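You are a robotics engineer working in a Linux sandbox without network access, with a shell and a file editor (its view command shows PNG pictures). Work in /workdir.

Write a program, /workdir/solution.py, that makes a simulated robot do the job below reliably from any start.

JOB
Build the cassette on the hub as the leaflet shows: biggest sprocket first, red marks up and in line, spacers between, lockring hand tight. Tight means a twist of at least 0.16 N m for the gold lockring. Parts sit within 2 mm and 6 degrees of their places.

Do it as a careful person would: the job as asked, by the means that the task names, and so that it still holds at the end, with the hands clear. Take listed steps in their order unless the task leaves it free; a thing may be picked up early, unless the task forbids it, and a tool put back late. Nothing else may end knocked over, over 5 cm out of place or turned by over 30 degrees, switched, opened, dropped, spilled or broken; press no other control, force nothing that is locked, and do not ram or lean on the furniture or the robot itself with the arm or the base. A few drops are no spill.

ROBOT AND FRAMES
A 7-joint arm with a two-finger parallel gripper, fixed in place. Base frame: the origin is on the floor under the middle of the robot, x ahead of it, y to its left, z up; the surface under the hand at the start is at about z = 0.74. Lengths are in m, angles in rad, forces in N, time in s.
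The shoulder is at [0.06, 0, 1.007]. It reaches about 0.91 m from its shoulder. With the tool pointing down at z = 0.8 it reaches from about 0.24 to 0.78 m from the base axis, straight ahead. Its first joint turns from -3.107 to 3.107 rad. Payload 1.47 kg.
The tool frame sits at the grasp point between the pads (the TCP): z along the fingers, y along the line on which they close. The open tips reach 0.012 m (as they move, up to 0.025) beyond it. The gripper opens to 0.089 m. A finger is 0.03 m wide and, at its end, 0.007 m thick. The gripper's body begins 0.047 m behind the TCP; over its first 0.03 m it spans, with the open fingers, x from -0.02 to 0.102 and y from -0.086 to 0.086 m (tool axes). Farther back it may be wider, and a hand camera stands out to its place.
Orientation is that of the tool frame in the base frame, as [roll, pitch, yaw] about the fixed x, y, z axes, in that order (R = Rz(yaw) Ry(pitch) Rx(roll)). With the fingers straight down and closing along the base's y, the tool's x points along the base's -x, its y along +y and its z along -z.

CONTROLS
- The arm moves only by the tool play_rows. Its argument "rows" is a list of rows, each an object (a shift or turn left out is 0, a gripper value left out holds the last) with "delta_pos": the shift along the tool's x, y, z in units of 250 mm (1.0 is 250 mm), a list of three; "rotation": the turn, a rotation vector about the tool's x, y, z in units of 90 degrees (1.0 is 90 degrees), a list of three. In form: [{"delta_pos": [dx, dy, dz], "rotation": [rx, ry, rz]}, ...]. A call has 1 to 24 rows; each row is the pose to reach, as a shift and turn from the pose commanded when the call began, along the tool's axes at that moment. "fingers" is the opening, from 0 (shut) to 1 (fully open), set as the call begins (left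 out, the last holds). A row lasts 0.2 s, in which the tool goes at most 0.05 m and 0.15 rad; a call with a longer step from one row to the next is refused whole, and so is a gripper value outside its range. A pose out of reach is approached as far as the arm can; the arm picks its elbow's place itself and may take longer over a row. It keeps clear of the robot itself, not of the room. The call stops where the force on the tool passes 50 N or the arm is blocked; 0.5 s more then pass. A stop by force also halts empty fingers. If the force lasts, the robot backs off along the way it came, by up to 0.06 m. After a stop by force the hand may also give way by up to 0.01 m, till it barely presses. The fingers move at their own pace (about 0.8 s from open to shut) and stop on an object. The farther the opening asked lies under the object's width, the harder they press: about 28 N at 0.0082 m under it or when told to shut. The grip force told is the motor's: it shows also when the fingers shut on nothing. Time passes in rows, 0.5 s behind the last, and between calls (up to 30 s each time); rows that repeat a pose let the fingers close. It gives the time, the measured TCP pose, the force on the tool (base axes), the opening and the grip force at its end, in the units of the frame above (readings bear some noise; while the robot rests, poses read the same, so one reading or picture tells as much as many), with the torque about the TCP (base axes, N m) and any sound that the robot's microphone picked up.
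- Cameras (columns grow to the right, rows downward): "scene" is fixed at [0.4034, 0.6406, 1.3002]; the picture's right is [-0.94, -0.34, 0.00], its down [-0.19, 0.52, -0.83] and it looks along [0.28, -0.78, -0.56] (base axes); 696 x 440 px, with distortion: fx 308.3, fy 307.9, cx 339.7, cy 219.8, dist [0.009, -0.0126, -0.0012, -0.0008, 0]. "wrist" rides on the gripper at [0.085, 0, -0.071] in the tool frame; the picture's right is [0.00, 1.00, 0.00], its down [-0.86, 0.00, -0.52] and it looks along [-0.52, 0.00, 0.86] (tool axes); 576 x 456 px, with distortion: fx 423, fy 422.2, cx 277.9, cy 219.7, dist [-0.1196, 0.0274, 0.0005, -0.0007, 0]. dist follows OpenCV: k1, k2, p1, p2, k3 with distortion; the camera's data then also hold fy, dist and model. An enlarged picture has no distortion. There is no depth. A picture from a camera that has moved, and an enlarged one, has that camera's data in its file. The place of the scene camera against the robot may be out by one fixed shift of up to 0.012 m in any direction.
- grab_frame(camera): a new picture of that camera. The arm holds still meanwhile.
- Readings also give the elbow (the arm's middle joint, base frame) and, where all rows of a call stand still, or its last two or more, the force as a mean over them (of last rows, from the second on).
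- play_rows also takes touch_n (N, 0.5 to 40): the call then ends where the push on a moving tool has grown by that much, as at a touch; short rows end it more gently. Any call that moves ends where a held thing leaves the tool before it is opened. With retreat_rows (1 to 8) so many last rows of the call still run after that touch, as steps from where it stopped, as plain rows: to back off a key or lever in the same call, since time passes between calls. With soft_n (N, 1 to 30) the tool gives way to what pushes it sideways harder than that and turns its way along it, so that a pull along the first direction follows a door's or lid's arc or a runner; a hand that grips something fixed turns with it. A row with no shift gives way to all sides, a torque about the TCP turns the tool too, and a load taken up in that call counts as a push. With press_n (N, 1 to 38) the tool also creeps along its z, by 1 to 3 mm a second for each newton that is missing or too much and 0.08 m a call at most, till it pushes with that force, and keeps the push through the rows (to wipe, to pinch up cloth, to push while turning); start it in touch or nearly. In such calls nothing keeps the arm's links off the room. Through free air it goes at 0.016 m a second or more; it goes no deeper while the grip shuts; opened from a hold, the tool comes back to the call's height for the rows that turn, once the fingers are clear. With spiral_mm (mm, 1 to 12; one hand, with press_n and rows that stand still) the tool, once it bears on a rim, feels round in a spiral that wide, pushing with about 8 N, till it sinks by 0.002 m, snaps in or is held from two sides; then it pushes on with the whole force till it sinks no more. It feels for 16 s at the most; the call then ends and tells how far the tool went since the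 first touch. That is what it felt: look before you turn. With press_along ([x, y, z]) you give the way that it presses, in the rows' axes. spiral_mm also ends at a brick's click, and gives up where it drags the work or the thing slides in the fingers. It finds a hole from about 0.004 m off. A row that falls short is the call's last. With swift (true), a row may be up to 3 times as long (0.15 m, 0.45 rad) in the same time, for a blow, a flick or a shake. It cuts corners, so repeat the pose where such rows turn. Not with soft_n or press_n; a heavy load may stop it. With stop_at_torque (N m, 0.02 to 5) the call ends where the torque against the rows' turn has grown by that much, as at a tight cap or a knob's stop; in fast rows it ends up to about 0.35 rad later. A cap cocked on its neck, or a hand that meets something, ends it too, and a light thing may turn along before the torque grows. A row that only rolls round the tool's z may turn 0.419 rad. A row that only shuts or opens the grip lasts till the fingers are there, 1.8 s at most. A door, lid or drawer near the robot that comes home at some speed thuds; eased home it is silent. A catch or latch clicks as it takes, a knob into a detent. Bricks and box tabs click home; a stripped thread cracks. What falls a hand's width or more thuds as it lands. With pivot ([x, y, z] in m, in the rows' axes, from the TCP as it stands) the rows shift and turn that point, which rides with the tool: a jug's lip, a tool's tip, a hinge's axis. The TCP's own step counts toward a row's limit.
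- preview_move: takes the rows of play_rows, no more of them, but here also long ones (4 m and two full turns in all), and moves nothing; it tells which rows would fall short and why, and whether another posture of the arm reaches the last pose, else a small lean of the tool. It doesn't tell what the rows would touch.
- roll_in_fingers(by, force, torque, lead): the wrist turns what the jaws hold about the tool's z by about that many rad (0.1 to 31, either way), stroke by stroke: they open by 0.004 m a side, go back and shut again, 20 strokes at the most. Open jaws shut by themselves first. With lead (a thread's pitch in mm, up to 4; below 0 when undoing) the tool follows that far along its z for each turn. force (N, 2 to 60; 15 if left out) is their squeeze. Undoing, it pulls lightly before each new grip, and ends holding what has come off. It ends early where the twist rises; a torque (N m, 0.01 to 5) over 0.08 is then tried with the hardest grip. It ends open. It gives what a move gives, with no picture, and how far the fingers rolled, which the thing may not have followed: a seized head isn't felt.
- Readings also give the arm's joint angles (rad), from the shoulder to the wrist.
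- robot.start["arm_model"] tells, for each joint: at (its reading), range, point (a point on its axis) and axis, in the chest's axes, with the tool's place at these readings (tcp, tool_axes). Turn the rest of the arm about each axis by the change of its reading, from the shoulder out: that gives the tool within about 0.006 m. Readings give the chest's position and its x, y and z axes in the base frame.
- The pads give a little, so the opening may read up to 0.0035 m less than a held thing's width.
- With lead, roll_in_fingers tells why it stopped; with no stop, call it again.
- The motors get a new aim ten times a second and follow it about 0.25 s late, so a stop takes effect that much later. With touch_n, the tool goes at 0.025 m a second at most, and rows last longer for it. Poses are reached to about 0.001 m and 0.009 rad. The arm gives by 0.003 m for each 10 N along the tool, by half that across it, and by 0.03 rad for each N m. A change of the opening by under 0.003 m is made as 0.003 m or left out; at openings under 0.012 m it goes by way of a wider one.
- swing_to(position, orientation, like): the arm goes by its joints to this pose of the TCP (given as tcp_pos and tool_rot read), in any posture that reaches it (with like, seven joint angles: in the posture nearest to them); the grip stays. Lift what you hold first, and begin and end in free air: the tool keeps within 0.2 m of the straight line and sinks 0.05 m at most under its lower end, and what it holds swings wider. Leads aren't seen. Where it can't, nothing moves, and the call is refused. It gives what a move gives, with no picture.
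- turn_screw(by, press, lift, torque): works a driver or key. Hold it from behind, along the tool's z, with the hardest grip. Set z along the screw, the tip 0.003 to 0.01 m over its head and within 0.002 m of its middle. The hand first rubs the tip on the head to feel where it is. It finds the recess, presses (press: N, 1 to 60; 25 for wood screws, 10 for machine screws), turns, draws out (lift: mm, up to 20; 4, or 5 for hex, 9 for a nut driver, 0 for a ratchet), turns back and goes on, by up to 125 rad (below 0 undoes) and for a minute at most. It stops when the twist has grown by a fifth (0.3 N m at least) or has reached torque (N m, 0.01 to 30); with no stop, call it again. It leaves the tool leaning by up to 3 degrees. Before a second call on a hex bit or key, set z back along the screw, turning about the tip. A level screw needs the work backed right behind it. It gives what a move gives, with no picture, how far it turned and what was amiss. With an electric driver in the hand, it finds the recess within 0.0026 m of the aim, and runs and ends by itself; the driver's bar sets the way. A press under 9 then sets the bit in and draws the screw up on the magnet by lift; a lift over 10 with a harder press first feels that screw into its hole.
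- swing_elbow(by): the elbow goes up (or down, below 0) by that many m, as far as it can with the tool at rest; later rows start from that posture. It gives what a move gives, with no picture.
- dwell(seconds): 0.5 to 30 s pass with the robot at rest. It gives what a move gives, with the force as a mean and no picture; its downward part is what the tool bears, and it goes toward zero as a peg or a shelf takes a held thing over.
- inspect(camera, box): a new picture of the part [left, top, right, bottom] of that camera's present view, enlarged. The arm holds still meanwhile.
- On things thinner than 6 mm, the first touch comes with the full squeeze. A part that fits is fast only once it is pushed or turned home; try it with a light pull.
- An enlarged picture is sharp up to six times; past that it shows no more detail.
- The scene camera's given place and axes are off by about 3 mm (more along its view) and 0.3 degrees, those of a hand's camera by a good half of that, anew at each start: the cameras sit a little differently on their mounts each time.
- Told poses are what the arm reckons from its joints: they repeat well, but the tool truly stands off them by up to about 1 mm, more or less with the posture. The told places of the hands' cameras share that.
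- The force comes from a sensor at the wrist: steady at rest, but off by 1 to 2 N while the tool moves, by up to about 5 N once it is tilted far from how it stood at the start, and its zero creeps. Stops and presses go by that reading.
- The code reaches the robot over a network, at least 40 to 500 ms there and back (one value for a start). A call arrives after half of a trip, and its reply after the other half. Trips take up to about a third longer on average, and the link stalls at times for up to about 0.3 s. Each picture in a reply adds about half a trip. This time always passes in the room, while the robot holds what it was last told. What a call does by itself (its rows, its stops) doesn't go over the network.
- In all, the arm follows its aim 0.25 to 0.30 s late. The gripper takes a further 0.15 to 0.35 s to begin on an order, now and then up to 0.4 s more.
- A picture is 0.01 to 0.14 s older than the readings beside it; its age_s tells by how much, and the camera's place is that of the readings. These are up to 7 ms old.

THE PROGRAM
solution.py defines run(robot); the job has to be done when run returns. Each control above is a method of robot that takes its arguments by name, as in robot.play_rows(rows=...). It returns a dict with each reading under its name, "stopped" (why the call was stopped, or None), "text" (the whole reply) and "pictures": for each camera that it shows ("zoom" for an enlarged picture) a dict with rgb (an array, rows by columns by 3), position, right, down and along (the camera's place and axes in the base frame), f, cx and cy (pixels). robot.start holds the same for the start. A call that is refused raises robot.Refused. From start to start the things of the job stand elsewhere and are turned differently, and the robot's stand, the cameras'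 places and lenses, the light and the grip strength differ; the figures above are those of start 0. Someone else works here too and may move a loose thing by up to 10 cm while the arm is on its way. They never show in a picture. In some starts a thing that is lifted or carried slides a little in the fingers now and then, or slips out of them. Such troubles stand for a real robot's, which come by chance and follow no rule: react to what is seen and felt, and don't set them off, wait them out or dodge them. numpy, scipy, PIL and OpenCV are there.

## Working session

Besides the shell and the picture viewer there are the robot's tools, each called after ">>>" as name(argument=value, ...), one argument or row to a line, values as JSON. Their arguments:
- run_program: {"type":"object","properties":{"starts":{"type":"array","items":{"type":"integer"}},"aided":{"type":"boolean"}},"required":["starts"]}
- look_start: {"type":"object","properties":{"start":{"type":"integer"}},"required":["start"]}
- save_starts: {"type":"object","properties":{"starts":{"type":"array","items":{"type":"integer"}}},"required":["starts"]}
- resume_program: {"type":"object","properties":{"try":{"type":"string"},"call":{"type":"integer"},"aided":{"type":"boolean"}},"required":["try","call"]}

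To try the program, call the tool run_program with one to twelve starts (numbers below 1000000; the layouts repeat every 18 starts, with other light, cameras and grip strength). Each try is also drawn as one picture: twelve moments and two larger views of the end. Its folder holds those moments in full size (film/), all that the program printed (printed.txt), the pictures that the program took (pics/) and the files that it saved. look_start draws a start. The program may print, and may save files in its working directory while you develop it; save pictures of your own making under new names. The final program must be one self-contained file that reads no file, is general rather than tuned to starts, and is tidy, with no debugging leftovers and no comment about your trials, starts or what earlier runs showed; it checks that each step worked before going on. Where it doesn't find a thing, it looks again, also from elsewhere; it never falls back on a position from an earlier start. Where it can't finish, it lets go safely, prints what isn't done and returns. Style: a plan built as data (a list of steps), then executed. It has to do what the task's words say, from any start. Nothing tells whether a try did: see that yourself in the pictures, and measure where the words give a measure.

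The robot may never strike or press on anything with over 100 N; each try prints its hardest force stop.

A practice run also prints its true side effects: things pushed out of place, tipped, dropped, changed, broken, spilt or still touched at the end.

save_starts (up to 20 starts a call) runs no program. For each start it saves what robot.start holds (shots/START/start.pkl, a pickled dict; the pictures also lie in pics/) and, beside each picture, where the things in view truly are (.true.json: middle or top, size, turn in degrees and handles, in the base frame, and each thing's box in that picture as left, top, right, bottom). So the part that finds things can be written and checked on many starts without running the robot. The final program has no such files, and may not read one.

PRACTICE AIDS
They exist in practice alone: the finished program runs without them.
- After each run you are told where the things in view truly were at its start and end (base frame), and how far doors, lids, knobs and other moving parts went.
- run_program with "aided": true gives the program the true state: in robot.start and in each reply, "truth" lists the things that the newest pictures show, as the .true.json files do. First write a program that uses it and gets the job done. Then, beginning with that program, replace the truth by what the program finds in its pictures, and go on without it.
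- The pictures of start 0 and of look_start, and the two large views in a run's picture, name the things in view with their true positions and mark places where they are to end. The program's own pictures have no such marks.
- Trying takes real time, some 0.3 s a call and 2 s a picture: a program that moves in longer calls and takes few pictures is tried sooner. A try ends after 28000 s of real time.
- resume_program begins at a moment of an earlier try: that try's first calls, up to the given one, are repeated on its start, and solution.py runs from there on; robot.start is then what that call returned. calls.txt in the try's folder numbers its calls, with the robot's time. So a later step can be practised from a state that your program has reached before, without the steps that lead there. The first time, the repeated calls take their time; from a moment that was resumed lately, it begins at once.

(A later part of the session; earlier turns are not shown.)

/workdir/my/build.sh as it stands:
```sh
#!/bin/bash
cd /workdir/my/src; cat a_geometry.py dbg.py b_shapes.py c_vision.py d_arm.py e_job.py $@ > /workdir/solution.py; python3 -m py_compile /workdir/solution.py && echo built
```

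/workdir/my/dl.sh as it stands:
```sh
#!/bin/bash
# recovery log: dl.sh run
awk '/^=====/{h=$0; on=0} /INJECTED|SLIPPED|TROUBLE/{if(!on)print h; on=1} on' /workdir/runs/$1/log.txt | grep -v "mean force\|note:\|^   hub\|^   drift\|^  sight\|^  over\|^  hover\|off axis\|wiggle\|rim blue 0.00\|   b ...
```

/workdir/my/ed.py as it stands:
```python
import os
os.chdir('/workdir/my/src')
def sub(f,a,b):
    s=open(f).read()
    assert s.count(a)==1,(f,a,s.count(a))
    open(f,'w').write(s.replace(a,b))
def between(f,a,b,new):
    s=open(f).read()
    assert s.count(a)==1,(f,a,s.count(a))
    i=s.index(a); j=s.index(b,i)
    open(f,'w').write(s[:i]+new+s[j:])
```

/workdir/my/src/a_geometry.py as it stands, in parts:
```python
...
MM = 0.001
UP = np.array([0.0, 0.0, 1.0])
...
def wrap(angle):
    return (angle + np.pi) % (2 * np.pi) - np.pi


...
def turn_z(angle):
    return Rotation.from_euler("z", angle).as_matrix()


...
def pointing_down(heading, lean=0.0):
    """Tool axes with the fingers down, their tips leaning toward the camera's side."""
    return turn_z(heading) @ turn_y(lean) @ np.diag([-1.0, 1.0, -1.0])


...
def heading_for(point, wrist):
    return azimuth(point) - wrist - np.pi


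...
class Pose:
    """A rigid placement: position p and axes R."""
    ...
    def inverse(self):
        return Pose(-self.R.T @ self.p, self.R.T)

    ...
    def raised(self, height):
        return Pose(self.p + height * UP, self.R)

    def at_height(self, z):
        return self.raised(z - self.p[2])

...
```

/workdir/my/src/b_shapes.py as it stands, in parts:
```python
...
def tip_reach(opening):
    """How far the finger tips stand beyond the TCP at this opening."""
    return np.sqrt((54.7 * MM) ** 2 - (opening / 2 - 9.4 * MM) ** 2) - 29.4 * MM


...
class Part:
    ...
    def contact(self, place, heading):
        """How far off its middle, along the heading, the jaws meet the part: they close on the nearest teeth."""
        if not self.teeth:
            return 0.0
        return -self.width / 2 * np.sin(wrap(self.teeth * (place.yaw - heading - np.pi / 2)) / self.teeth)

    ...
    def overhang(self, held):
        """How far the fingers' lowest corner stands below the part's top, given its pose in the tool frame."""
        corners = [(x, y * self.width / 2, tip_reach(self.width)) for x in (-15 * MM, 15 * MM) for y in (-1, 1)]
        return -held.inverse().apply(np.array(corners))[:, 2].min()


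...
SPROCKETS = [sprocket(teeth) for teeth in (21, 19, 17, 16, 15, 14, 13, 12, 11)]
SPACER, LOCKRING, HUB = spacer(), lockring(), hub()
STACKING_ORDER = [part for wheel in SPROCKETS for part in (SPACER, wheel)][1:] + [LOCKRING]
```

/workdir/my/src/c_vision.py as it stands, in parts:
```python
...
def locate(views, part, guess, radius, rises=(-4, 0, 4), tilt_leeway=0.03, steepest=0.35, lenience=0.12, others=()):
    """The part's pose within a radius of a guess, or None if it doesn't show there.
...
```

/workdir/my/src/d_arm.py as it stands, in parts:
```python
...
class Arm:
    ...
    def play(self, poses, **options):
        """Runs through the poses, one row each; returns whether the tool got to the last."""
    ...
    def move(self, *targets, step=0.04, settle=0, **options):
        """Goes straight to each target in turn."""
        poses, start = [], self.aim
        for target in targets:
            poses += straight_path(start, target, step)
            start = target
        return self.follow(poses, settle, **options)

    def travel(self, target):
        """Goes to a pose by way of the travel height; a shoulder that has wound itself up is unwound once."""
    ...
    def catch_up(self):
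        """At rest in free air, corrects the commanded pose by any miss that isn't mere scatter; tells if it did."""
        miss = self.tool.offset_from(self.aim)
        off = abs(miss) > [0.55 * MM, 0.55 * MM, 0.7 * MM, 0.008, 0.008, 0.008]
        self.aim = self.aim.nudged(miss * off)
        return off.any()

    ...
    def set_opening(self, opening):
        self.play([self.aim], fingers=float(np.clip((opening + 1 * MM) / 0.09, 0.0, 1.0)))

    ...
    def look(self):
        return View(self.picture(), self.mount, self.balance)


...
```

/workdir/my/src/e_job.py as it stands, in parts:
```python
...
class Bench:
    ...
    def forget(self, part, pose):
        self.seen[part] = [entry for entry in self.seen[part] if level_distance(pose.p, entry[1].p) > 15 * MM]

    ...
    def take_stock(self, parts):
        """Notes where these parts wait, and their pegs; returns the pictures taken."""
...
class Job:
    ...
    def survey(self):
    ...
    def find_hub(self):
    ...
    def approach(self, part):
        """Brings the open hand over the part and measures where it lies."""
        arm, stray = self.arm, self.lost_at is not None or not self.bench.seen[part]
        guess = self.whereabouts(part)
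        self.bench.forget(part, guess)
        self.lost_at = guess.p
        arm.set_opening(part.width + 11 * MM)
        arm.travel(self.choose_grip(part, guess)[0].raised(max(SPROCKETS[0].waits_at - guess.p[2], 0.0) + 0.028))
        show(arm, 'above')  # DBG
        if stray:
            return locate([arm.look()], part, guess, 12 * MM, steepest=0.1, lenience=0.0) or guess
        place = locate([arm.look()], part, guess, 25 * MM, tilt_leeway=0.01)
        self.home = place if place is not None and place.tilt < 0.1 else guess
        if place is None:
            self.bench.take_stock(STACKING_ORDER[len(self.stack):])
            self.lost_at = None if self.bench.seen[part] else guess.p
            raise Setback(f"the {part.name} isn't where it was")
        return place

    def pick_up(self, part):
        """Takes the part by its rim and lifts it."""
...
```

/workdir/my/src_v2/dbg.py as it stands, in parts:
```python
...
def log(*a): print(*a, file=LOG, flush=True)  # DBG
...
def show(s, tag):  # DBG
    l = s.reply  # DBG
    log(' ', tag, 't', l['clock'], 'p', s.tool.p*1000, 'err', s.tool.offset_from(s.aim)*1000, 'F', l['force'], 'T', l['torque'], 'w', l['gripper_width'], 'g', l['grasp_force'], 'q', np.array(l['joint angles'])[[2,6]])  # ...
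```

>>> run_program(
  starts=[10,13,14],
)

```text
start 10: the program ran to its end; ended at 1642 s after 520 calls; force stops 0; side effects: none; picture: runs/030_start10/film.png
truly, at the start (base frame, m): twenty-one tooth sprocket middle [0.272, 0.349, 0.777], turned -62.0 degrees; blue spacer middle [0.468, 0.096, 0.771], turned -42.0 degrees; nineteen tooth sprocket middle [0.35, 0.265, 0.777], turned -59.0 degrees; blue spacer middle [0.516, 0.053, 0.771], turned -42.0 degrees; seventeen tooth sprocket middle [0.421, 0.192, 0.777], turned -23.0 degrees; blue spacer middle [0.563, 0.011, 0.771], turned -42.0 degrees; sixteen tooth sprocket middle [0.35, 0.429, 0.777], turned -74.0 degrees; blue spacer middle [0.511, 0.144, 0.771], turned -42.0 degrees; fifteen tooth sprocket middle [0.414, 0.352, 0.777], turned -38.0 degrees; blue spacer middle [0.559, 0.101, 0.771], turned -42.0 degrees; fourteen tooth sprocket middle [0.481, 0.275, 0.777], turned -29.0 degrees; blue spacer middle [0.606, 0.058, 0.771], turned -42.0 degrees; thirteen tooth sprocket middle [0.422, 0.49, 0.777], turned -67.0 degrees; blue spacer middle [0.554, 0.191, 0.771], turned -42.0 degrees; twelve tooth sprocket middle [0.484, 0.417, 0.777], turned -76.0 degrees; blue spacer middle [0.602, 0.148, 0.771], turned -42.0 degrees
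truly, at the end (base frame, m): twenty-one tooth sprocket middle [0.666, 0.256, 0.825], turned -46.0 degrees; blue spacer middle [0.476, 0.09, 0.771], turned -43.0 degrees; nineteen tooth sprocket middle [0.666, 0.256, 0.829], turned -43.0 degrees; blue spacer middle [0.522, 0.046, 0.771], turned -43.0 degrees; seventeen tooth sprocket middle [0.666, 0.256, 0.833], turned -45.0 degrees; blue spacer middle [0.569, 0.002, 0.771], turned -43.0 degrees; sixteen tooth sprocket middle [0.666, 0.256, 0.837], turned -46.0 degrees; fifteen tooth sprocket middle [0.666, 0.256, 0.842], turned -46.0 degrees; fourteen tooth sprocket middle [0.492, 0.261, 0.771], turned -31.0 degrees; blue spacer middle [0.606, 0.1, 0.751], turned -16.0 degrees; thirteen tooth sprocket middle [0.422, 0.49, 0.777], turned -67.0 degrees; twelve tooth sprocket middle [0.484, 0.417, 0.777], turned -76.0 degrees; eleven tooth sprocket middle [0.545, 0.345, 0.777], turned -61.0 degrees; gold lockring middle [0.649, 0.11, 0.756], turned 87.0 degrees; spacer board middle [0.566, 0.093, 0.757], turned -43.0 degrees; white parts box lid flap middle [0.699, 0.053, 0.741], turned to 0.0 degrees (shut 90.0, open 0.0)
truly, parts that move: white parts box lid flap turns from 90 (shut) to 0 (open) degrees: 0 at the start, 0 to 0 on the way, 0 at the end
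Trying to put on the 21-tooth sprocket: dropped
Trying to put on spacer 1: dropped
Trying to put on spacer 3: dropped
Trying to put on spacer 3: the spacer wasn't found
Trying to put on spacer 3: the spacer wasn't found
Trying to put on spacer 3: the spacer wasn't found
Trying to put on spacer 4: dropped
Trying to put on the 15-tooth sprocket: dropped
Trying to put on spacer 5: dropped
Trying to put on spacer 5: the spacer isn't in the hand
Trying to put on spacer 5: the fingers met something above the spacer
Trying to put on spacer 5: the fingers met something above the spacer
Trying to put on spacer 5: the fingers met something above the spacer
Trying to put on spacer 5: the fingers met something above the spacer
Trying to put on spacer 5: the spacer isn't in the hand
Trying to put on spacer 5: the fingers met something above the spacer
Trying to put on spacer 5: the fingers met something above the spacer
Trying to put on spacer 5: the fingers met something above the spacer
Trying to put on spacer 5: it slipped out of the fingers
Trying to put on spacer 5: the fingers met something above the spacer
Not done: put on spacer 5

start 13: the program ran to its end; ended at 1091 s after 572 calls; force stops 0; side effects: none; picture: runs/030_start13/film.png
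truly, at the start (base frame, m): twenty-one tooth sprocket middle [0.263, 0.416, 0.777], turned -60.0 degrees; blue spacer middle [0.488, 0.19, 0.771], turned -43.0 degrees; nineteen tooth sprocket middle [0.342, 0.334, 0.777], turned -58.0 degrees; blue spacer middle [0.534, 0.146, 0.771], turned -43.0 degrees; seventeen tooth sprocket middle [0.414, 0.262, 0.777], turned -22.0 degrees; blue spacer middle [0.581, 0.102, 0.771], turned -43.0 degrees; sixteen tooth sprocket middle [0.339, 0.498, 0.777], turned -72.0 degrees; blue spacer middle [0.532, 0.237, 0.771], turned -43.0 degrees; fifteen tooth sprocket middle [0.404, 0.422, 0.777], turned -37.0 degrees; blue spacer middle [0.578, 0.193, 0.771], turned -43.0 degrees; fourteen tooth sprocket middle [0.473, 0.347, 0.777], turned -28.0 degrees; blue spacer middle [0.625, 0.149, 0.771], turned -43.0 degrees; thirteen tooth sprocket middle [0.41, 0.561, 0.777], turned -66.0 degrees; blue spacer middle [0.576, 0.283, 0.771], turned -43.0 degrees; twelve tooth sprocket middle [0.473, 0.488, 0.777], turned -75.0 degrees; blue spacer middle [0.622, 0.239, 0.771], turned -43.0 degrees
truly, at the end (base frame, m): twenty-one tooth sprocket middle [0.666, 0.327, 0.825], turned -45.0 degrees; blue spacer middle [0.488, 0.19, 0.771], turned -43.0 degrees; nineteen tooth sprocket middle [0.666, 0.327, 0.829], turned -44.0 degrees; blue spacer middle [0.534, 0.146, 0.771], turned -43.0 degrees; seventeen tooth sprocket middle [0.666, 0.327, 0.833], turned -45.0 degrees; blue spacer middle [0.581, 0.102, 0.771], turned -43.0 degrees; sixteen tooth sprocket middle [0.666, 0.327, 0.837], turned -46.0 degrees; fifteen tooth sprocket middle [0.666, 0.327, 0.842], turned -45.0 degrees; fourteen tooth sprocket middle [0.464, 0.346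, 0.772], turned -74.0 degrees; blue spacer middle [0.666, 0.327, 0.844], turned -60.0 degrees; thirteen tooth sprocket middle [0.41, 0.561, 0.777], turned -66.0 degrees; twelve tooth sprocket middle [0.473, 0.488, 0.777], turned -75.0 degrees; eleven tooth sprocket middle [0.536, 0.419, 0.777], turned -58.0 degrees; gold lockring middle [0.647, 0.2, 0.756], turned -176.0 degrees; sprocket board middle [0.406, 0.415, 0.76], turned -44.0 degrees; orange filler cap middle [0.351, 0.62, 0.746], turned -45.0 degrees
Trying to put on the 21-tooth sprocket: dropped
Trying to put on the 17-tooth sprocket: dropped
Trying to put on the 16-tooth sprocket: dropped
Trying to put on the 16-tooth sprocket: the 16-tooth sprocket isn't seated on the hub
Trying to put on spacer 4: dropped
Trying to put on the 15-tooth sprocket: the 15-tooth sprocket isn't where it was
Trying to put on the 15-tooth sprocket: dropped
Trying to put on the 15-tooth sprocket: the 15-tooth sprocket has to be gripped afresh
Trying to put on the 14-tooth sprocket: the 14-tooth sprocket isn't where it was
Trying to put on the 14-tooth sprocket: the 14-tooth sprocket isn't where it was
Trying to put on the 14-tooth sprocket: the 14-tooth sprocket isn't where it was
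Trying to put on the 14-tooth sprocket: the 14-tooth sprocket isn't where it was
Trying to put on the 14-tooth sprocket: the 14-tooth sprocket isn't where it was
Trying to put on the 14-tooth sprocket: the 14-tooth sprocket isn't where it was
Trying to put on the 14-tooth sprocket: the 14-tooth sprocket isn't where it was
Trying to put on the 14-tooth sprocket: the 14-tooth sprocket isn't where it was
Trying to put on the 14-tooth sprocket: the 14-tooth sprocket isn't where it was
Trying to put on the 14-tooth sprocket: the 14-tooth sprocket isn't where it was
Trying to put on the 14-tooth sprocket: the 14-tooth sprocket isn't where it was
Trying to put on the 14-tooth sprocket: the 14-tooth sprocket isn't where it was
Not done: put on the 14-tooth sprocket

start 14: the program ran to its end; ended at 624 s after 294 calls; force stops 0; side effects: none; picture: runs/030_start14/film.png
truly, at the start (base frame, m): twenty-one tooth sprocket middle [0.366, 0.376, 0.777], turned -66.0 degrees; blue spacer middle [0.578, 0.138, 0.771], turned -43.0 degrees; nineteen tooth sprocket middle [0.437, 0.287, 0.777], turned -64.0 degrees; blue spacer middle [0.625, 0.094, 0.771], turned -43.0 degrees; seventeen tooth sprocket middle [0.502, 0.209, 0.777], turned -27.0 degrees; blue spacer middle [0.672, 0.05, 0.771], turned -43.0 degrees; sixteen tooth sprocket middle [0.45, 0.451, 0.777], turned -78.0 degrees; blue spacer middle [0.621, 0.184, 0.771], turned -43.0 degrees; fifteen tooth sprocket middle [0.507, 0.368, 0.777], turned -42.0 degrees; blue spacer middle [0.668, 0.141, 0.771], turned -43.0 degrees; fourteen tooth sprocket middle [0.569, 0.287, 0.777], turned -33.0 degrees; blue spacer middle [0.715, 0.097, 0.771], turned -43.0 degrees; thirteen tooth sprocket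 middle [0.526, 0.506, 0.777], turned -71.0 degrees; blue spacer middle [0.665, 0.231, 0.771], turned -43.0 degrees; twelve tooth sprocket middle [0.583, 0.428, 0.777], turned -81.0 degrees; blue spacer middle [0.712, 0.188, 0.771], turned -43.0 degrees
truly, at the end (base frame, m): twenty-one tooth sprocket middle [0.772, 0.292, 0.825], turned -44.0 degrees; blue spacer middle [0.578, 0.138, 0.771], turned -43.0 degrees; nineteen tooth sprocket middle [0.772, 0.292, 0.829], turned -44.0 degrees; blue spacer middle [0.625, 0.094, 0.771], turned -43.0 degrees; seventeen tooth sprocket middle [0.502, 0.209, 0.777], turned -27.0 degrees; blue spacer middle [0.672, 0.05, 0.771], turned -43.0 degrees; sixteen tooth sprocket middle [0.45, 0.451, 0.777], turned -78.0 degrees; blue spacer middle [0.621, 0.184, 0.771], turned -43.0 degrees; fifteen tooth sprocket middle [0.507, 0.368, 0.777], turned -42.0 degrees; blue spacer middle [0.668, 0.141, 0.771], turned -43.0 degrees; fourteen tooth sprocket middle [0.569, 0.287, 0.777], turned -33.0 degrees; blue spacer middle [0.715, 0.097, 0.771], turned -43.0 degrees; thirteen tooth sprocket middle [0.526, 0.506, 0.777], turned -71.0 degrees; blue spacer middle [0.724, 0.255, 0.741], turned 100.0 degrees; twelve tooth sprocket middle [0.583, 0.428, 0.777], turned -81.0 degrees; eleven tooth sprocket middle [0.638, 0.351, 0.777], turned -65.0 degrees
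Trying to put on the 21-tooth sprocket: dropped
Trying to put on the 21-tooth sprocket: the 21-tooth sprocket has to be gripped afresh
Trying to put on spacer 2: dropped
Trying to put on spacer 2: the spacer isn't in the hand
Trying to put on spacer 2: the spacer isn't in the hand
Trying to put on spacer 2: the spacer isn't in the hand
Trying to put on spacer 2: the spacer isn't in the hand
Trying to put on spacer 2: the fingers met something above the spacer
Trying to put on spacer 2: the fingers met something above the spacer
Trying to put on spacer 2: the fingers met something above the spacer
Trying to put on spacer 2: it slipped out of the fingers
Trying to put on spacer 2: the fingers met something above the spacer
Trying to put on spacer 2: the spacer isn't in the hand
Trying to put on spacer 2: the fingers met something above the spacer
Not done: put on spacer 2
```

```bash
cd /workdir/my; ./dl.sh 030_start14 150 | sed -n '/spacer 2/,$p' | head -90
```

```text
===== put on spacer 2
 INJECTED drop at [707. 267.2 912.1] from hub [-64.88 -23.82 52.78]
TROUBLE dropped
 looking at [663.89 231.45 771. ] 200.8
 locate spacer [721.06 257.23 739.45] yaw 0.0 tilt [-0.24 0.98] share 0.80 True level 0.00
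 grip: cost 63.1 wrists -19 3 lean 27 gap -10.5 hublean 27 slant 0.3
 above t 205.6 p [719.8 256.3 825.5] F [0.1, -0.3, -0.1] w 0.0528 g 0.1
 locate spacer [720.66 256.77 742.53] yaw 0.0 tilt [-0.21 0.42] share 0.57 True level 0.00
 grip: cost 54.5 wrists -9 2 lean 27 gap -7.7 hublean 27 slant 0.2
 down 2.5 t 212.0 p [719.7 256.3 766.4] F [0.3, -0.2, 0.4] w 0.0528 g 0.0
 grip t 213.4 p [719.9 256.6 768.9] F [-0.4, 0.2, 2.9] w 0.03 g 0.6
 LOST t 213.4 p [719.9 256.6 768.9] F [-0.4, 0.2, 2.9] w 0.03 g 0.6
TROUBLE the spacer isn't in the hand
 looking at [771.88 291.02 859.32] 224.9
 locate spacer [772.17 291.22 857.5 ] yaw 0.0 tilt [-0.55 0.24] share 0.00 True level 0.85
 locate spacer [719.22 246.91 728.4 ] yaw -1.5 tilt [ -9.43 -16.96] share 0.40 True level 0.85
 locate spacer [835.22 256.72 747.85] yaw -0.0 tilt [0.05 0.09] share 0.00 True level 0.00
 locate spacer [777.65 356.68 747.84] yaw -0.0 tilt [0.01 0.24] share 0.00 True level 0.00
 locate spacer [663.11 356.76 747.57] yaw 0.0 tilt [-0.19 0.05] share 0.00 True level 0.00
 locate spacer [605.66 256.77 748. ] yaw 0.0 tilt [0. 0.] share 0.00 True level 0.00
 locate spacer [661.91 157.09 747.12] yaw -0.0 tilt [-0.11 -0.1 ] share 0.00 True level 0.00
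 locate spacer [777.91 156.5 748.39] yaw -0.0 tilt [0.25 0.03] share 0.00 True level 0.00
 locate spacer [819.47 275.29 680.27] yaw 3.6 tilt [-37.04 6.96] share 0.31 True level 0.85
 locate spacer [777.65 356.68 747.84] yaw -0.0 tilt [0.01 0.24] share 0.00 True level 0.85
 locate spacer [663.11 356.76 747.57] yaw 0.0 tilt [-0.19 0.05] share 0.00 True level 0.85
 locate spacer [605.66 256.77 748. ] yaw 0.0 tilt [0. 0.] share 0.00 True level 0.85
 locate spacer [661.91 157.09 747.12] yaw -0.0 tilt [-0.11 -0.1 ] share 0.00 True level 0.85
 locate spacer [777.91 156.5 748.39] yaw -0.0 tilt [0.25 0.03] share 0.00 True level 0.85
 looking at [620.89 184.45 771. ] 258.4
 locate spacer [627.15 169.24 708.64] yaw 3.6 tilt [ 27.92 -13.98] share 0.27 True level 0.85
 locate spacer [724.48 251.48 744.09] yaw -0.0 tilt [0.1 0.52] share 0.75 True level 0.00
 grip: cost 63.9 wrists -19 2 lean 27 gap -8.1 hublean 27 slant 0.1
 above t 276.5 p [723.5 250.4 825.5] F [0.1, -0.1, 0.1] w 0.0525 g 0.1
 locate spacer [724.62 252.05 742.72] yaw -0.0 tilt [-0.03 0.28] share 0.53 True level 0.00
 grip: cost 63.9 wrists -19 2 lean 27 gap -8.1 hublean 27 slant 0.1
 down 1.1 t 282.2 p [723.4 250.6 766.6] F [-1.0, -0.1, 1.4] w 0.0525 g 0.2
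 grip t 284.0 p [723.2 251.5 768.9] F [-1.1, 0.3, 5.1] w 0.0297 g 0.3
 LOST t 284.0 p [723.2 251.5 768.9] F [-1.1, 0.3, 5.1] w 0.0297 g 0.3
TROUBLE the spacer isn't in the hand
 looking at [771.88 291.02 859.32] 296.2
 locate spacer [772.14 291.03 857.63] yaw 0.0 tilt [ 0.36 -0.05] share 0.00 True level 0.85
 locate spacer [729.39 247.93 743.3 ] yaw 0.0 tilt [-0.44 0.25] share 0.58 True level 0.85
 grip: cost 70.9 wrists -40 2 lean 27 gap -10.1 hublean 27 slant 0.2
 not arrived [ 3.48 -1.63 7.49 2.39 -23.48 -5.13] None
 unwinding [-0.271, 0.937, 0.756, 1.464, -0.405, 0.585, -0.607]
 not arrived [ 4.18 -1.53 7.59 3.26 -19.91 -6.28] None
 above t 325.5 p [733. 245.4 833.4] F [1.4, -1.6, 7.6] w 0.054 g 2.7
 locate spacer [728.85 247.55 742.3 ] yaw -0.0 tilt [-0.5 0.01] share 0.62 True level 0.00
 grip: cost 69.6 wrists -40 2 lean 27 gap -9.7 hublean 27 slant 0.2
 down 3.1 t 332.3 p [727.7 246.4 766.7] F [-0.2, -0.3, 0.5] w 0.0528 g 0.1
 grip t 333.7 p [728.7 245.4 769. ] F [0.1, -1.2, 3.6] w 0.0297 g 0.1
 LOST t 333.7 p [728.7 245.4 769. ] F [0.1, -1.2, 3.6] w 0.0297 g 0.1
TROUBLE the spacer isn't in the hand
 looking at [771.88 291.02 859.32] 345.8
 locate spacer [772.24 291.13 857.87] yaw -0.0 tilt [0.43 0.12] share 0.00 True level 0.85
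 locate spacer [724.18 251.89 741.33] yaw 0.0 tilt [-0.34 0.65] share 0.69 True level 0.00
 grip: cost 80.0 wrists -9 3 lean 27 gap -8.9 hublean 27 slant 0.3
 above t 353.8 p [722.8 251.7 826. ] F [0.1, -0.4, 0.1] w 0.0528 g 0.1
 locate spacer [723.93 251.9 742.05] yaw -0.0 tilt [-0.28 0.23] share 0.58 True level 0.00
 grip: cost 79.1 wrists -9 2 lean 27 gap -8.7 hublean 27 slant 0.1
 down 3.5 t 359.9 p [723.1 251.6 766.9] F [-0.1, -0.2, 0.5] w 0.0528 g 0.1
 grip t 361.3 p [722.5 252.3 768.8] F [-1.8, -0.4, 4.3] w 0.03 g 0.4
 LOST t 361.3 p [722.5 252.3 768.8] F [-1.8, -0.4, 4.3] w 0.03 g 0.4
TROUBLE the spacer isn't in the hand
 looking at [771.88 291.02 859.32] 372.4
 locate spacer [772.13 291.19 857.72] yaw 0.0 tilt [ 0.13 -0.3 ] share 0.00 True level 0.85
 locate spacer [729.02 248.32 742.15] yaw -0.0 tilt [0.26 0.21] share 0.73 True level 0.00
 grip: cost 84.9 wrists -40 2 lean 27 gap -10.5 hublean 27 slant 0.0
 not arrived [ 3.66 -2.02 7.45 5.9 -17.33 -4.45] None
 unwinding [0.272, 0.768, 0.021, 1.45, 0.539, 0.62, -1.157]
 not arrived [ 3.76 -2.12 7.45 4.16 -16.33 -4.44] None
 above t 387.3 p [732.2 245.2 833.4] F [1.6, -2.1, 8.2] w 0.054 g 2.4
 locate spacer [728.16 247.89 739.76] yaw -0.0 tilt [-0.27 -0.17] share 0.61 True level 0.00
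 grip: cost 83.2 wrists -40 2 lean 27 gap -9.9 hublean 27 slant 0.1
 down 5.3 t 394.1 p [727.6 246.9 766.5] F [0.3, -0.5, 0.5] w 0.0528 g 0.2
TROUBLE the fingers met something above the spacer
 looking at [771.88 291.02 859.32] 407.1
 locate spacer [772.09 291.09 857.73] yaw 0.0 tilt [ 0.65 -0.43] share 0.00 True level 0.85
 locate spacer [728.82 248.14 740.94] yaw -0.0 tilt [0.2 0.31] share 0.62 True level 0.00
 grip: cost 94.2 wrists -60 2 lean 27 gap -16.2 hublean 27 slant 0.1
 not arrived [ 5.58 -2.4 11.16 8.13 -28.06 -4.87] None
 unwinding [0.367, 0.871, -0.201, 1.234, 0.74, 0.942, -1.56]
 not arrived [ 5.98 -2.1 10.26 5.84 -23.22 -9.54] None
 above t 422.9 p [734.6 244.9 836.2] F [3.7, -2.1, 9.7] w 0.0552 g 4.1
 locate spacer [728.59 248.51 742.55] yaw 0.0 tilt [0.15 0.01] share 0.73 True level 0.00
 grip: cost 95.2 wrists -60 2 lean 27 gap -16.5 hublean 27 slant 0.1
 down 44.6 t 426.0 p [728.3 246.2 808.6] F [0.0, -2.0, -0.1] w 0.0528 g 0.6
TROUBLE the fingers met something above the spacer
 looking at [771.88 291.02 859.32] 438.6
 locate spacer [772.33 291.14 859.05] yaw -0.0 tilt [0.23 0.4 ] share 0.00 True level 0.85
```

```bash
cd /workdir/my; ./dl.sh 030_start13 170 | sed -n '/15-tooth\|15T/,$p' | grep -v "stock [^1]\|stock 1[^45]" | head -90
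```

```text
===== put on the 15T
TROUBLE the 15T isn't where it was
 looking at [404.23 422.23 776.5 ] 534.6
 locate 15T [406.84 410.18 774.24] yaw -140.9 tilt [ 9.61 -39.06] share 0.69 True level 0.85
 grip: cost 24.6 wrists -37 -58 lean 27 gap 11.9 hublean -16 slant 6.3
 above t 569.0 p [406.8 413.6 820. ] F [0.0, -0.3, 0.5] w 0.0735 g 0.0
 locate 15T [406.9 410. 773.08] yaw -141.1 tilt [ 9.56 -39.36] share 0.95 True level 0.00
 grip: cost 24.9 wrists -37 -57 lean 27 gap 11.8 hublean -16 slant 6.4
 down 0.4 t 572.8 p [407.5 412.3 788.5] F [-0.6, -0.8, 0.3] w 0.0735 g 0.0
 grip t 573.9 p [407.3 412.4 788.6] F [0.0, -0.9, 0.4] w 0.0617 g 26.6
 INJECTED drop at [407.1 413. 800.1] from hub [-258.79 86.3 -59.41]
TROUBLE dropped
 looking at [404.23 422.23 776.5 ] 589.4
 locate 15T [411.84 411.28 772.4 ] yaw -134.0 tilt [ 19.5 -33.5] share 0.70 True level 0.85
 grip: cost 23.5 wrists -69 -84 lean 27 gap 13.7 hublean -16 slant 0.8
 above t 624.7 p [410.4 413.9 825.1] F [-0.6, -0.5, 0.3] w 0.0741 g 0.1
 locate 15T [411.84 410.95 772.38] yaw -134.3 tilt [ 19.31 -34.13] share 0.97 True level 0.00
 grip: cost 27.5 wrists -68 -83 lean 27 gap 13.8 hublean -16 slant 0.7
 down 0.7 t 628.6 p [410.4 414.1 793.8] F [-0.4, -0.4, 0.4] w 0.0741 g 0.1
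 grip t 630.0 p [410.3 414. 793.8] F [-0.8, -0.9, 0.4] w 0.0629 g 27.6
 weight 0.40 of 0.45
 awkward? strain 12.6 lean -16 roll 1 overhang 11.5
 put back: cost 0.0 lean -16
 locate 15T [404.75 422.23 807.15] yaw 165.3 tilt [-0. 0.05] share 0.93 True level 0.00
 back 1.6 t 643.3 p [413.8 436. 791. ] F [-0.4, -0.6, 0.6] w 0.0629 g 27.9
TROUBLE the 15T has to be gripped afresh
 grip: cost 0.4 wrists -18 -101 lean 0 gap 20.3 hublean 0 slant 0.0
 above t 658.8 p [404.3 421.4 820.6] F [-0.7, -0.6, 0.1] w 0.0741 g 0.1
 locate 15T [404.03 422.63 777.6 ] yaw 164.8 tilt [ 0.12 -0.02] share 0.98 True level 0.00
 grip: cost 0.5 wrists -18 -101 lean 0 gap 20.7 hublean 0 slant 0.1
 down -0.0 t 662.3 p [404.3 423.5 793.9] F [-0.7, -0.9, 0.5] w 0.0741 g 0.0
 grip t 663.5 p [404.4 423.5 794.1] F [-0.7, -0.8, 0.8] w 0.0629 g 27.8
 weight 0.60 of 0.45
 awkward? strain 0.0 lean -0 roll 0 overhang 4.3
 locate 15T [700.32 284.34 886.79] yaw -135.1 tilt [-0.34 -0.03] share 0.87 True level 0.00
 locate 15T [665.56 327.07 876.38] yaw -135.1 tilt [ 0.06 -0.04] share 0.88 True level 0.00
 insert -5.9 goal -16.6 seat -16.8 t 677.0 p [665.2 327.9 870.1] F [-0.1, -1.2, 0.0] w 0.0629 g 28.3
 insert -16.8 goal -16.6 seat -16.8 t 680.4 p [665. 327.8 859.2] F [-0.4, -2.9, 4.3] w 0.0629 g 27.8
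 seat: -0.39 over, share 0.67 [-0.07 0.1 -7.89]
===== put on the 14T
TROUBLE the 14T isn't where it was
 grip: cost 1.8 wrists 31 -4 lean 0 gap 11.0 hublean 0 slant 0.0
 above t 754.2 p [461.4 346.9 821.9] F [-0.3, -0.9, -0.2] w 0.0701 g 0.1
 locate 14T [461.37 346.78 776.28] yaw -105.8 tilt [-0.01 0.02] share 0.13 False level 0.34
 stock 15T []
 stock 14T [(0.73, array([462., 346.]), -158)]
TROUBLE the 14T isn't where it was
 grip: cost 1.7 wrists 31 -4 lean 0 gap 11.7 hublean 0 slant 0.0
 above t 786.5 p [461.6 346.6 822. ] F [-0.5, -0.8, 0.4] w 0.0701 g 0.0
 locate 14T [461.8 346.12 776.42] yaw -131.1 tilt [ 0.01 -0.01] share 0.12 False level 0.34
 stock 15T []
 stock 14T [(0.7, array([461., 346.]), -158)]
TROUBLE the 14T isn't where it was
 grip: cost 1.7 wrists 31 -4 lean 0 gap 11.6 hublean 0 slant 0.0
 above t 817.5 p [462. 346.1 821.8] F [-0.4, -1.0, -0.1] w 0.0701 g 0.1
 locate 14T [460.91 346.37 775.8 ] yaw -131.6 tilt [-0.02 -0.01] share 0.12 False level 0.34
 stock 15T []
 stock 14T [(0.74, array([462., 346.]), -158)]
TROUBLE the 14T isn't where it was
 grip: cost 1.7 wrists 31 -4 lean 0 gap 11.8 hublean 0 slant 0.0
 above t 848.4 p [461.5 346.1 821.8] F [-0.3, -0.8, 0.6] w 0.0701 g 0.0
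 locate 14T [462. 346.13 777.19] yaw -105.5 tilt [0.01 0.01] share 0.12 False level 0.34
 stock 15T []
 stock 14T [(0.73, array([461., 347.]), -158)]
TROUBLE the 14T isn't where it was
 grip: cost 1.8 wrists 31 -4 lean 0 gap 11.1 hublean 0 slant 0.0
 above t 879.8 p [461.4 346.4 821.5] F [-0.4, -0.6, 0.0] w 0.0701 g 0.1
 locate 14T [461.28 346.55 776.39] yaw -105.4 tilt [ 0.01 -0.04] share 0.11 False level 0.34
 stock 15T []
 stock 14T [(0.73, array([462., 347.]), -158)]
TROUBLE the 14T isn't where it was
 grip: cost 1.7 wrists 44 9 lean 0 gap 12.4 hublean 0 slant 0.0
 above t 910.3 p [461.9 347.1 821.4] F [-0.5, -0.7, -0.4] w 0.0701 g 0.0
 locate 14T [461.07 347.24 775.47] yaw -105.8 tilt [-0.01 0. ] share 0.11 False level 0.34
 stock 15T []
 stock 14T [(0.71, array([462., 348.]), -158)]
TROUBLE the 14T isn't where it was
 grip: cost 1.7 wrists 44 9 lean 0 gap 12.9 hublean 0 slant 0.0
 above t 943.1 p [462.2 347.7 821.8] F [-0.3, -0.3, -0.6] w 0.0701 g 0.1
 locate 14T [460.99 347.88 776.14] yaw -105.3 tilt [-0.01 0.01] share 0.11 False level 0.34
 stock 15T []
 stock 14T [(0.71, array([462., 346.]), -158)]
TROUBLE the 14T isn't where it was
 grip: cost 0.2 wrists -59 -94 lean 0 gap 36.8 hublean 0 slant 0.0
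 above t 973.0 p [462.2 346.3 822. ] F [-0.8, -0.6, -0.5] w 0.0701 g 0.1
 locate 14T [462.01 346.69 776.47] yaw 177.1 tilt [-0. -0.01] share 0.21 False level 0.34
 stock 15T []
 stock 14T [(0.71, array([462., 346.]), -158)]
TROUBLE the 14T isn't where it was
 grip: cost 1.7 wrists 31 -4 lean 0 gap 11.8 hublean 0 slant 0.0
```

```bash
cd /workdir/my; grep -l "left the tool" /workdir/runs/*/log.txt | head -20; for f in $(grep -l "left the tool" /workdir/runs/02[0-8]*/log.txt); do echo $f; grep -B6 -A3 -m1 "left the tool" $f | cut -c1-220; done; ./dl.sh 030_start10 150 | sed -n '/spacer 5/,$p' | grep -v "share 0.[0-3]" | head -60
```

```text
/workdir/runs/025_start3/log.txt
/workdir/runs/026_start2/log.txt
/workdir/runs/030_start10/log.txt
/workdir/runs/030_start14/log.txt
/workdir/runs/025_start3/log.txt
   note: ['stopped in row 3: the torque grew by the amount asked; the commanded pose is now the measured one']
   not arrived [   0.94   -4.1     8.23   -2.5     3.34 1958.1 ] stopped in row 3: the torque grew by the amount asked; the commanded pose is now the measured one
  turned 37.94 twist 0.01 t 823.0 p [772.1 217.1 897.2] err [0. 0. 0. 0. 0. 0.] F [-0.6, -1.3, 6.3] T [0.03, 0.16, 0.0] w 0.0276 g 0.1 q [-0.09 -1.25]
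   note: ['mean force: [-2.86, -3.88, 13.81]']
   not arrived [ 1.39  0.32  5.14  1.48 -4.71 -0.64] None
  turned 38.14 twist -0.03 t 825.2 p [772.8 219.6 894.4] err [ 1.39  0.32  0.    1.48 -4.71 -0.64] F [-2.6, -1.7, 12.1] T [-0.02, 0.07, -0.04] w 0.0392 g 3.3 q [-0.13 -1.09]
   note: ['mean force: [1.71, -2.82, 14.86]', 'stopped in row 4: the held thing left the tool; the commanded pose is now the measured one']
   not arrived [  4.49  -2.54   5.77   5.91 -13.74  -4.03] stopped in row 4: the held thing left the tool; the commanded pose is now the measured one
  turned 38.34 twist 0.05 t 826.9 p [775.7 216.9 895. ] err [0. 0. 0. 0. 0. 0.] F [-2.3, -4.5, 6.4] T [-0.06, 0.03, 0.06] w 0.0304 g 9.4 q [-0.19 -0.9 ]
   note: ['mean force: [0.12, -2.15, 11.67]']
/workdir/runs/026_start2/log.txt
   hub [630.39 291.38 859.22] yaw -134.8 tilt [ 0.01 -0.  ] share 0.69 moved [-0.1  -0.04  0.18]
   locate spacer [657.3  244.34 886.9 ] yaw 72.8 tilt [ 0.02 -0.03] share 0.78 True shift [-0.04 -0.85 -0.58] level 0.0
   note: ['mean force: [0.21, -0.37, -0.08]']
  over t 321.1 p [630.4 292.6 896.7] err [ 0.03  0.12  0.08  2.19  1.59 -3.4 ] F [-0.1, -0.6, 0.1] T [0.09, -0.02, 0.01] w 0.0408 g 23.5 q [ 0.01 -1.61]
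   locate spacer [630.81 291.67 876.38] yaw 72.8 tilt [-0.26  0.05] share 0.79 True shift [ 0.06 -0.17 -0.2 ] level 0.0
   drift [-0.16  0.66 -0.  ] side [0.17 0.1  0.  ] share 0.58
   note: ['stopped in row 3: the held thing left the tool; the commanded pose is now the measured one']
   not arrived [ 0.46  0.44  1.08  0.73 -3.41 -3.4 ] stopped in row 3: the held thing left the tool; the commanded pose is now the measured one
  hover t 322.8 p [630.9 293.1 885.9] err [0. 0. 0. 0. 0. 0.] F [0.0, -0.3, 1.8] T [0.07, 0.01, 0.01] w 0.03 g 0.0 q [ 0.01 -1.61]
  off axis [0.52 0.45 6.44]
===== put on spacer 5
 INJECTED drop at [613.6 74. 911.3] from hub [ -52.35 -182.29 51.42]
TROUBLE dropped
 looking at [603.08 60.1 771. ] 1290.9
 locate spacer [618.08 106.18 767.34] yaw -0.0 tilt [-0.73 -0.42] share 0.63 True level 0.00
 grip: cost 14.1 wrists -79 -87 lean 0 gap 4.0 hublean -0 slant 0.3
 above t 1299.3 p [618.1 106.1 823.8] F [0.1, 0.1, -0.3] w 0.0524 g 0.0
 grip: cost 14.1 wrists -79 -87 lean 0 gap 4.0 hublean -0 slant 0.3
 down -0.3 t 1304.8 p [618. 106.2 785.9] F [-0.1, 0.2, 0.7] w 0.0524 g 0.0
 grip t 1306.5 p [618.4 106.1 786.6] F [0.4, -0.1, 1.7] w 0.0296 g 0.2
 LOST t 1306.5 p [618.4 106.1 786.6] F [0.4, -0.1, 1.7] w 0.0296 g 0.2
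TROUBLE the spacer isn't in the hand
 looking at [599.63 149.84 771. ] 1320.0
 locate spacer [613.32 107.56 751.75] yaw -0.0 tilt [0.42 0.54] share 0.64 True level 0.00
 grip: cost 45.6 wrists 131 3 lean 16 gap -4.4 hublean 15 slant 0.0
 above t 1330.4 p [612.2 105.5 825. ] F [0.1, -0.1, 0.3] w 0.0528 g 0.1
 locate spacer [612.47 107.77 751.58] yaw -0.0 tilt [0.15 0.41] share 0.47 True level 0.00
 grip: cost 45.6 wrists 131 3 lean 16 gap -4.4 hublean 15 slant 0.0
 down 15.5 t 1336.1 p [612.7 105.7 787.8] F [-0.1, 0.1, 1.1] w 0.0528 g 0.2
TROUBLE the fingers met something above the spacer
 looking at [599.63 149.84 771. ] 1352.6
 locate spacer [612.47 107.34 757.32] yaw -0.7 tilt [-15.23 -6.35] share 0.74 True level 0.17
 grip: cost 59.3 wrists 31 3 lean 10 gap -7.4 hublean -2 slant 4.0
 above t 1361.3 p [613.3 106.8 819.8] F [0.1, -0.3, 0.2] w 0.0528 g 0.0
 locate spacer [610.7 107.11 757.48] yaw -0.7 tilt [-17.88 -6.33] share 0.76 True level 0.00
 grip: cost 64.0 wrists 31 2 lean 16 gap -8.3 hublean 1 slant 4.3
 down 19.7 t 1366.2 p [612.3 106.4 793.4] F [0.0, -0.3, 0.8] w 0.0528 g 0.5
TROUBLE the fingers met something above the spacer
 looking at [599.63 149.84 771. ] 1381.6
 locate spacer [613.02 106.28 754.24] yaw 0.0 tilt [-0.38 1.18] share 0.63 True level 0.00
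 grip: cost 53.8 wrists 131 3 lean 10 gap -3.9 hublean 9 slant 0.3
 unwinding [-2.028, -1.044, 1.904, 1.63, 0.855, 1.288, 1.81]
 above t 1400.1 p [612.2 104.8 823.5] F [0.1, 0.1, 0.3] w 0.0528 g 0.1
 locate spacer [612.35 106.31 753.93] yaw -0.0 tilt [-0.66 0.71] share 0.45 True level 0.00
 grip: cost 53.8 wrists 131 3 lean 10 gap -3.9 hublean 9 slant 0.3
 down 12.8 t 1405.6 p [612.4 106. 786.4] F [-0.3, -0.1, 0.8] w 0.0528 g 0.7
TROUBLE the fingers met something above the spacer
 looking at [599.63 149.84 771. ] 1422.1
 locate spacer [612.25 106.24 758.64] yaw -0.8 tilt [-15.67 -6.83] share 0.78 True level 0.17
 grip: cost 63.6 wrists -9 4 lean 16 gap -9.7 hublean -1 slant 0.4
 above t 1430.2 p [613.8 107.2 824.6] F [0.0, 0.1, 0.4] w 0.0528 g 0.0
 locate spacer [611.08 105.65 758.12] yaw -0.7 tilt [-18.02 -6.36] share 0.81 True level 0.00
 grip: cost 61.7 wrists -9 4 lean 16 gap -9.3 hublean -3 slant 0.1
 down 19.1 t 1435.2 p [612.5 106.2 797.8] F [-0.1, -0.7, 1.4] w 0.0528 g 0.0
TROUBLE the fingers met something above the spacer
 looking at [599.63 149.84 771. ] 1450.3
 locate spacer [612.11 106.09 757.44] yaw -0.7 tilt [-15.75 -6.22] share 0.76 True level 0.17
 grip: cost 72.2 wrists 141 0 lean 16 gap -5.0 hublean 31 slant 2.9
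 above t 1463.8 p [610.8 105.4 822.2] F [0.1, -0.1, 0.0] w 0.0528 g 0.0
 locate spacer [611.35 105.74 757.92] yaw -0.8 tilt [-16.49 -6.71] share 0.74 True level 0.00
 grip: cost 71.6 wrists 141 -0 lean 16 gap -4.8 hublean 32 slant 3.0
 down 1.3 t 1470.0 p [610.3 102.9 776.8] F [-0.8, -0.1, 0.7] w 0.0528 g 0.1
 grip t 1471.6 p [610. 105.1 779.1] F [-1.3, 2.0, 2.9] w 0.0304 g 1.3
 LOST t 1471.6 p [610. 105.1 779.1] F [-1.3, 2.0, 2.9] w 0.0304 g 1.3
TROUBLE the spacer isn't in the hand
 looking at [599.63 149.84 771. ] 1487.5
 locate spacer [608.71 98.57 752.81] yaw 0.0 tilt [-0.11 0.23] share 0.87 True level 0.00
 grip: cost 60.6 wrists 110 3 lean 16 gap -2.5 hublean 16 slant 0.1
 above t 1496.2 p [608.5 96.5 825.3] F [0.5, -0.1, 0.1] w 0.0528 g 0.2
 locate spacer [607.99 97.54 752.45] yaw -0.0 tilt [0.47 0.7 ] share 0.82 True level 0.00
```

```bash
cd /workdir/my; python3 - <<'E'
from ed import *
sub('e_job.py',"""            self.bench.take_stock(STACKING_ORDER[len(self.stack):])
""","""            self.bench.take_stock(STACKING_ORDER[len(self.stack):])
            self.bench.forget(part, guess)
""")
E
cat > src/x6.py <<'E'


def run(robot):
    job = Job(robot); arm = job.arm
    job.survey(); job.find_hub()
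    for part, spot in ((SPACER, np.array([0.42, -0.08, 0.0])), (SPROCKETS[3], np.array([0.40, -0.18, 0.0]))):
        job.lost_at = None
        job.pick_up(part)
        load = job.load
        h = heading_for(spot, 0.0)
        tool = Pose(spot, pointing_down(h)).at_height(0.79)
        arm.travel(tool)
        arm.move(tool.at_height(0.75), step=0.003, touch_n=2)
        show(arm, 'table')
        table = arm.tool.p[2] - tip_reach(arm.opening)
        place = arm.tool @ load.held
        place = Pose(place.p, turn_z(place.yaw)).at_height(table + part.thickness)
        arm.set_opening(part.width + 11 * MM)
        arm.move(arm.aim.raised(0.04), step=0.01, settle=2); arm.catch_up()
        for variant in ['plain', 'deep', 'press', 'narrow', 'lean10', 'lean20'] * 2:
            seen = locate([arm.look()], part, place, 25 * MM, steepest=0.1, lenience=0.1)
            if seen is None:
                log('not seen'); break
            place = Pose(seen.p, turn_z(seen.yaw)).at_height(table + part.thickness)
            hh = h
            if part.teeth:
                hh = min(place.yaw + np.arange(2 * part.teeth) * np.pi / part.teeth, key=lambda a: abs(wrap(a - h)) + 200 * abs(part.contact(place, a)))
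            lean = {'lean10': 0.175, 'lean20': 0.35}.get(variant, 0.0)
            grip = part.grip(place, hh, lean)
            if lean:
                axes = pointing_down(hh, lean)
                grip = Pose(place.p - part.bite * UP - axes @ [-13 * MM, 0, tip_reach(part.width)], axes)
            arm.set_opening(part.width + (5 if variant == 'narrow' else 11) * MM)
            arm.move(grip.raised(0.03), grip.raised(0.012), step=0.015, settle=2)
            arm.move(grip, step=0.003, touch_n=3)
            z0, f0 = arm.tool.p[2], arm.force[2]
            if variant == 'deep':
                arm.move(arm.aim.raised(-2 * MM))
            if variant == 'press':
                arm.play([arm.aim] * 4, press_n=6)
                arm.play([arm.aim] * 6, press_n=6, fingers=(part.width - 11 * MM) / 0.09)
            else:
                arm.set_opening(part.width - 12 * MM)
            z1, f1, w1 = arm.tool.p[2], arm.force[2], arm.opening
            arm.move(grip.raised(0.03), step=0.004, settle=2); arm.catch_up()
            view = arm.look()
            got = abs(arm.opening - part.width) < 3 * MM
            held = locate([view], part, place.raised(0.028), 10 * MM, lenience=0.2) if got else None
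            log('RESULT', part.name, variant, 'tips %.1f F %.1f -> %.1f F %.1f' % ((z0 - tip_reach(part.width + 11 * MM) - table) * 1000, f0, (z1 - tip_reach(w1) - table) * 1000, f1), 'w', w1, arm.opening,
                None if held is None else ('overhang %.1f' % (1000 * part.overhang(view.tool.inverse() @ held)), np.degrees(held.R[:2, 2])))
            if got:
                arm.move(grip, step=0.003, touch_n=2)
            arm.set_opening(part.width + 11 * MM)
            arm.move(part.grip(place, hh, 0.0).raised(0.045), step=0.01, settle=2); arm.catch_up()
        job.load = None
E
./build.sh x6.py
```

```text
built
```

>>> run_program(
  starts=[10],
)

```text
start 10: the program ran to its end; ended at 102 s after 42 calls; force stops 0; side effects: cs cog on the floor; cs spacer on the floor; picture: runs/031_start10/film.png
truly, at the start (base frame, m): twenty-one tooth sprocket middle [0.272, 0.349, 0.777], turned -62.0 degrees; blue spacer middle [0.468, 0.096, 0.771], turned -42.0 degrees; nineteen tooth sprocket middle [0.35, 0.265, 0.777], turned -59.0 degrees; blue spacer middle [0.516, 0.053, 0.771], turned -42.0 degrees; seventeen tooth sprocket middle [0.421, 0.192, 0.777], turned -23.0 degrees; blue spacer middle [0.563, 0.011, 0.771], turned -42.0 degrees; sixteen tooth sprocket middle [0.35, 0.429, 0.777], turned -74.0 degrees; blue spacer middle [0.511, 0.144, 0.771], turned -42.0 degrees; fifteen tooth sprocket middle [0.414, 0.352, 0.777], turned -38.0 degrees; blue spacer middle [0.559, 0.101, 0.771], turned -42.0 degrees; fourteen tooth sprocket middle [0.481, 0.275, 0.777], turned -29.0 degrees; blue spacer middle [0.606, 0.058, 0.771], turned -42.0 degrees; thirteen tooth sprocket middle [0.422, 0.49, 0.777], turned -67.0 degrees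; blue spacer middle [0.554, 0.191, 0.771], turned -42.0 degrees; twelve tooth sprocket middle [0.484, 0.417, 0.777], turned -76.0 degrees; blue spacer middle [0.602, 0.148, 0.771], turned -42.0 degrees
truly, at the end (base frame, m):
```

```bash
cd /workdir/runs; grep "RESULT\|table\|not seen" $(ls -d 031*)/log.txt | cut -c1-170
```

```text
  table t 62.4 p [420.1 -80.  749.7] err [ 0.1   0.   -0.3   3.51 -0.77  2.67] F [0.2, -0.1, 0.0] T [0.01, 0.03, 0.0] w 0.0412 g 27.8 q [-0.03 -0.02]
not seen
  table t 96.7 p [ 399.6 -180.1  750.3] err [-0.4  -0.1   0.3  -0.36  0.19  1.9 ] F [-0.2, 0.3, -0.1] T [-0.04, -0.01, 0.01] w 0.0668 g 27.5 q [-0.14 -0.06]
not seen
```

View /workdir/shots/10/pics/000_scene.png

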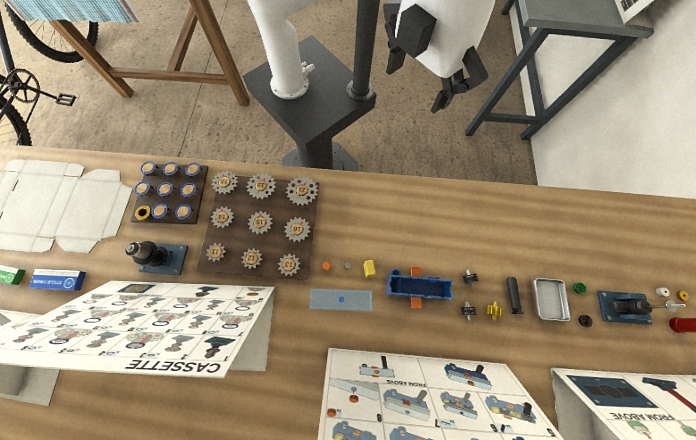

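```bash
cd /workdir; ls shots/10/pics; python3 - <<'E'
import json,glob
for f in glob.glob('/workdir/shots/10/pics/*scene*.true.json'):
    d=json.load(open(f))
    for t in (d if isinstance(d,list) else d.get('things',d)):
        if 'sprocket' in t['name'] and 'board' not in t['name'] or 'blue spacer' in t['name']: continue
        print({k:v for k,v in t.items() if k!='box'})
E
```

```text
000_scene.json
000_scene.png
000_scene.true.json
000_wrist.json
000_wrist.png
000_wrist.true.json
```

```bash
cd /workdir/my; sed -i 's/np.array(\[0.42, -0.08, 0.0\])/np.array([0.15, 0.48, 0.0])/; s/np.array(\[0.40, -0.18, 0.0\])/np.array([0.06, 0.56, 0.0])/' src/x6.py; python3 - <<'E'
from ed import *
sub('x6.py',"        show(arm, 'table')\n","        show(arm, 'table')\n        assert arm.tool.p[2] > 0.755\n")
E
./build.sh x6.py
```

```text
built
```

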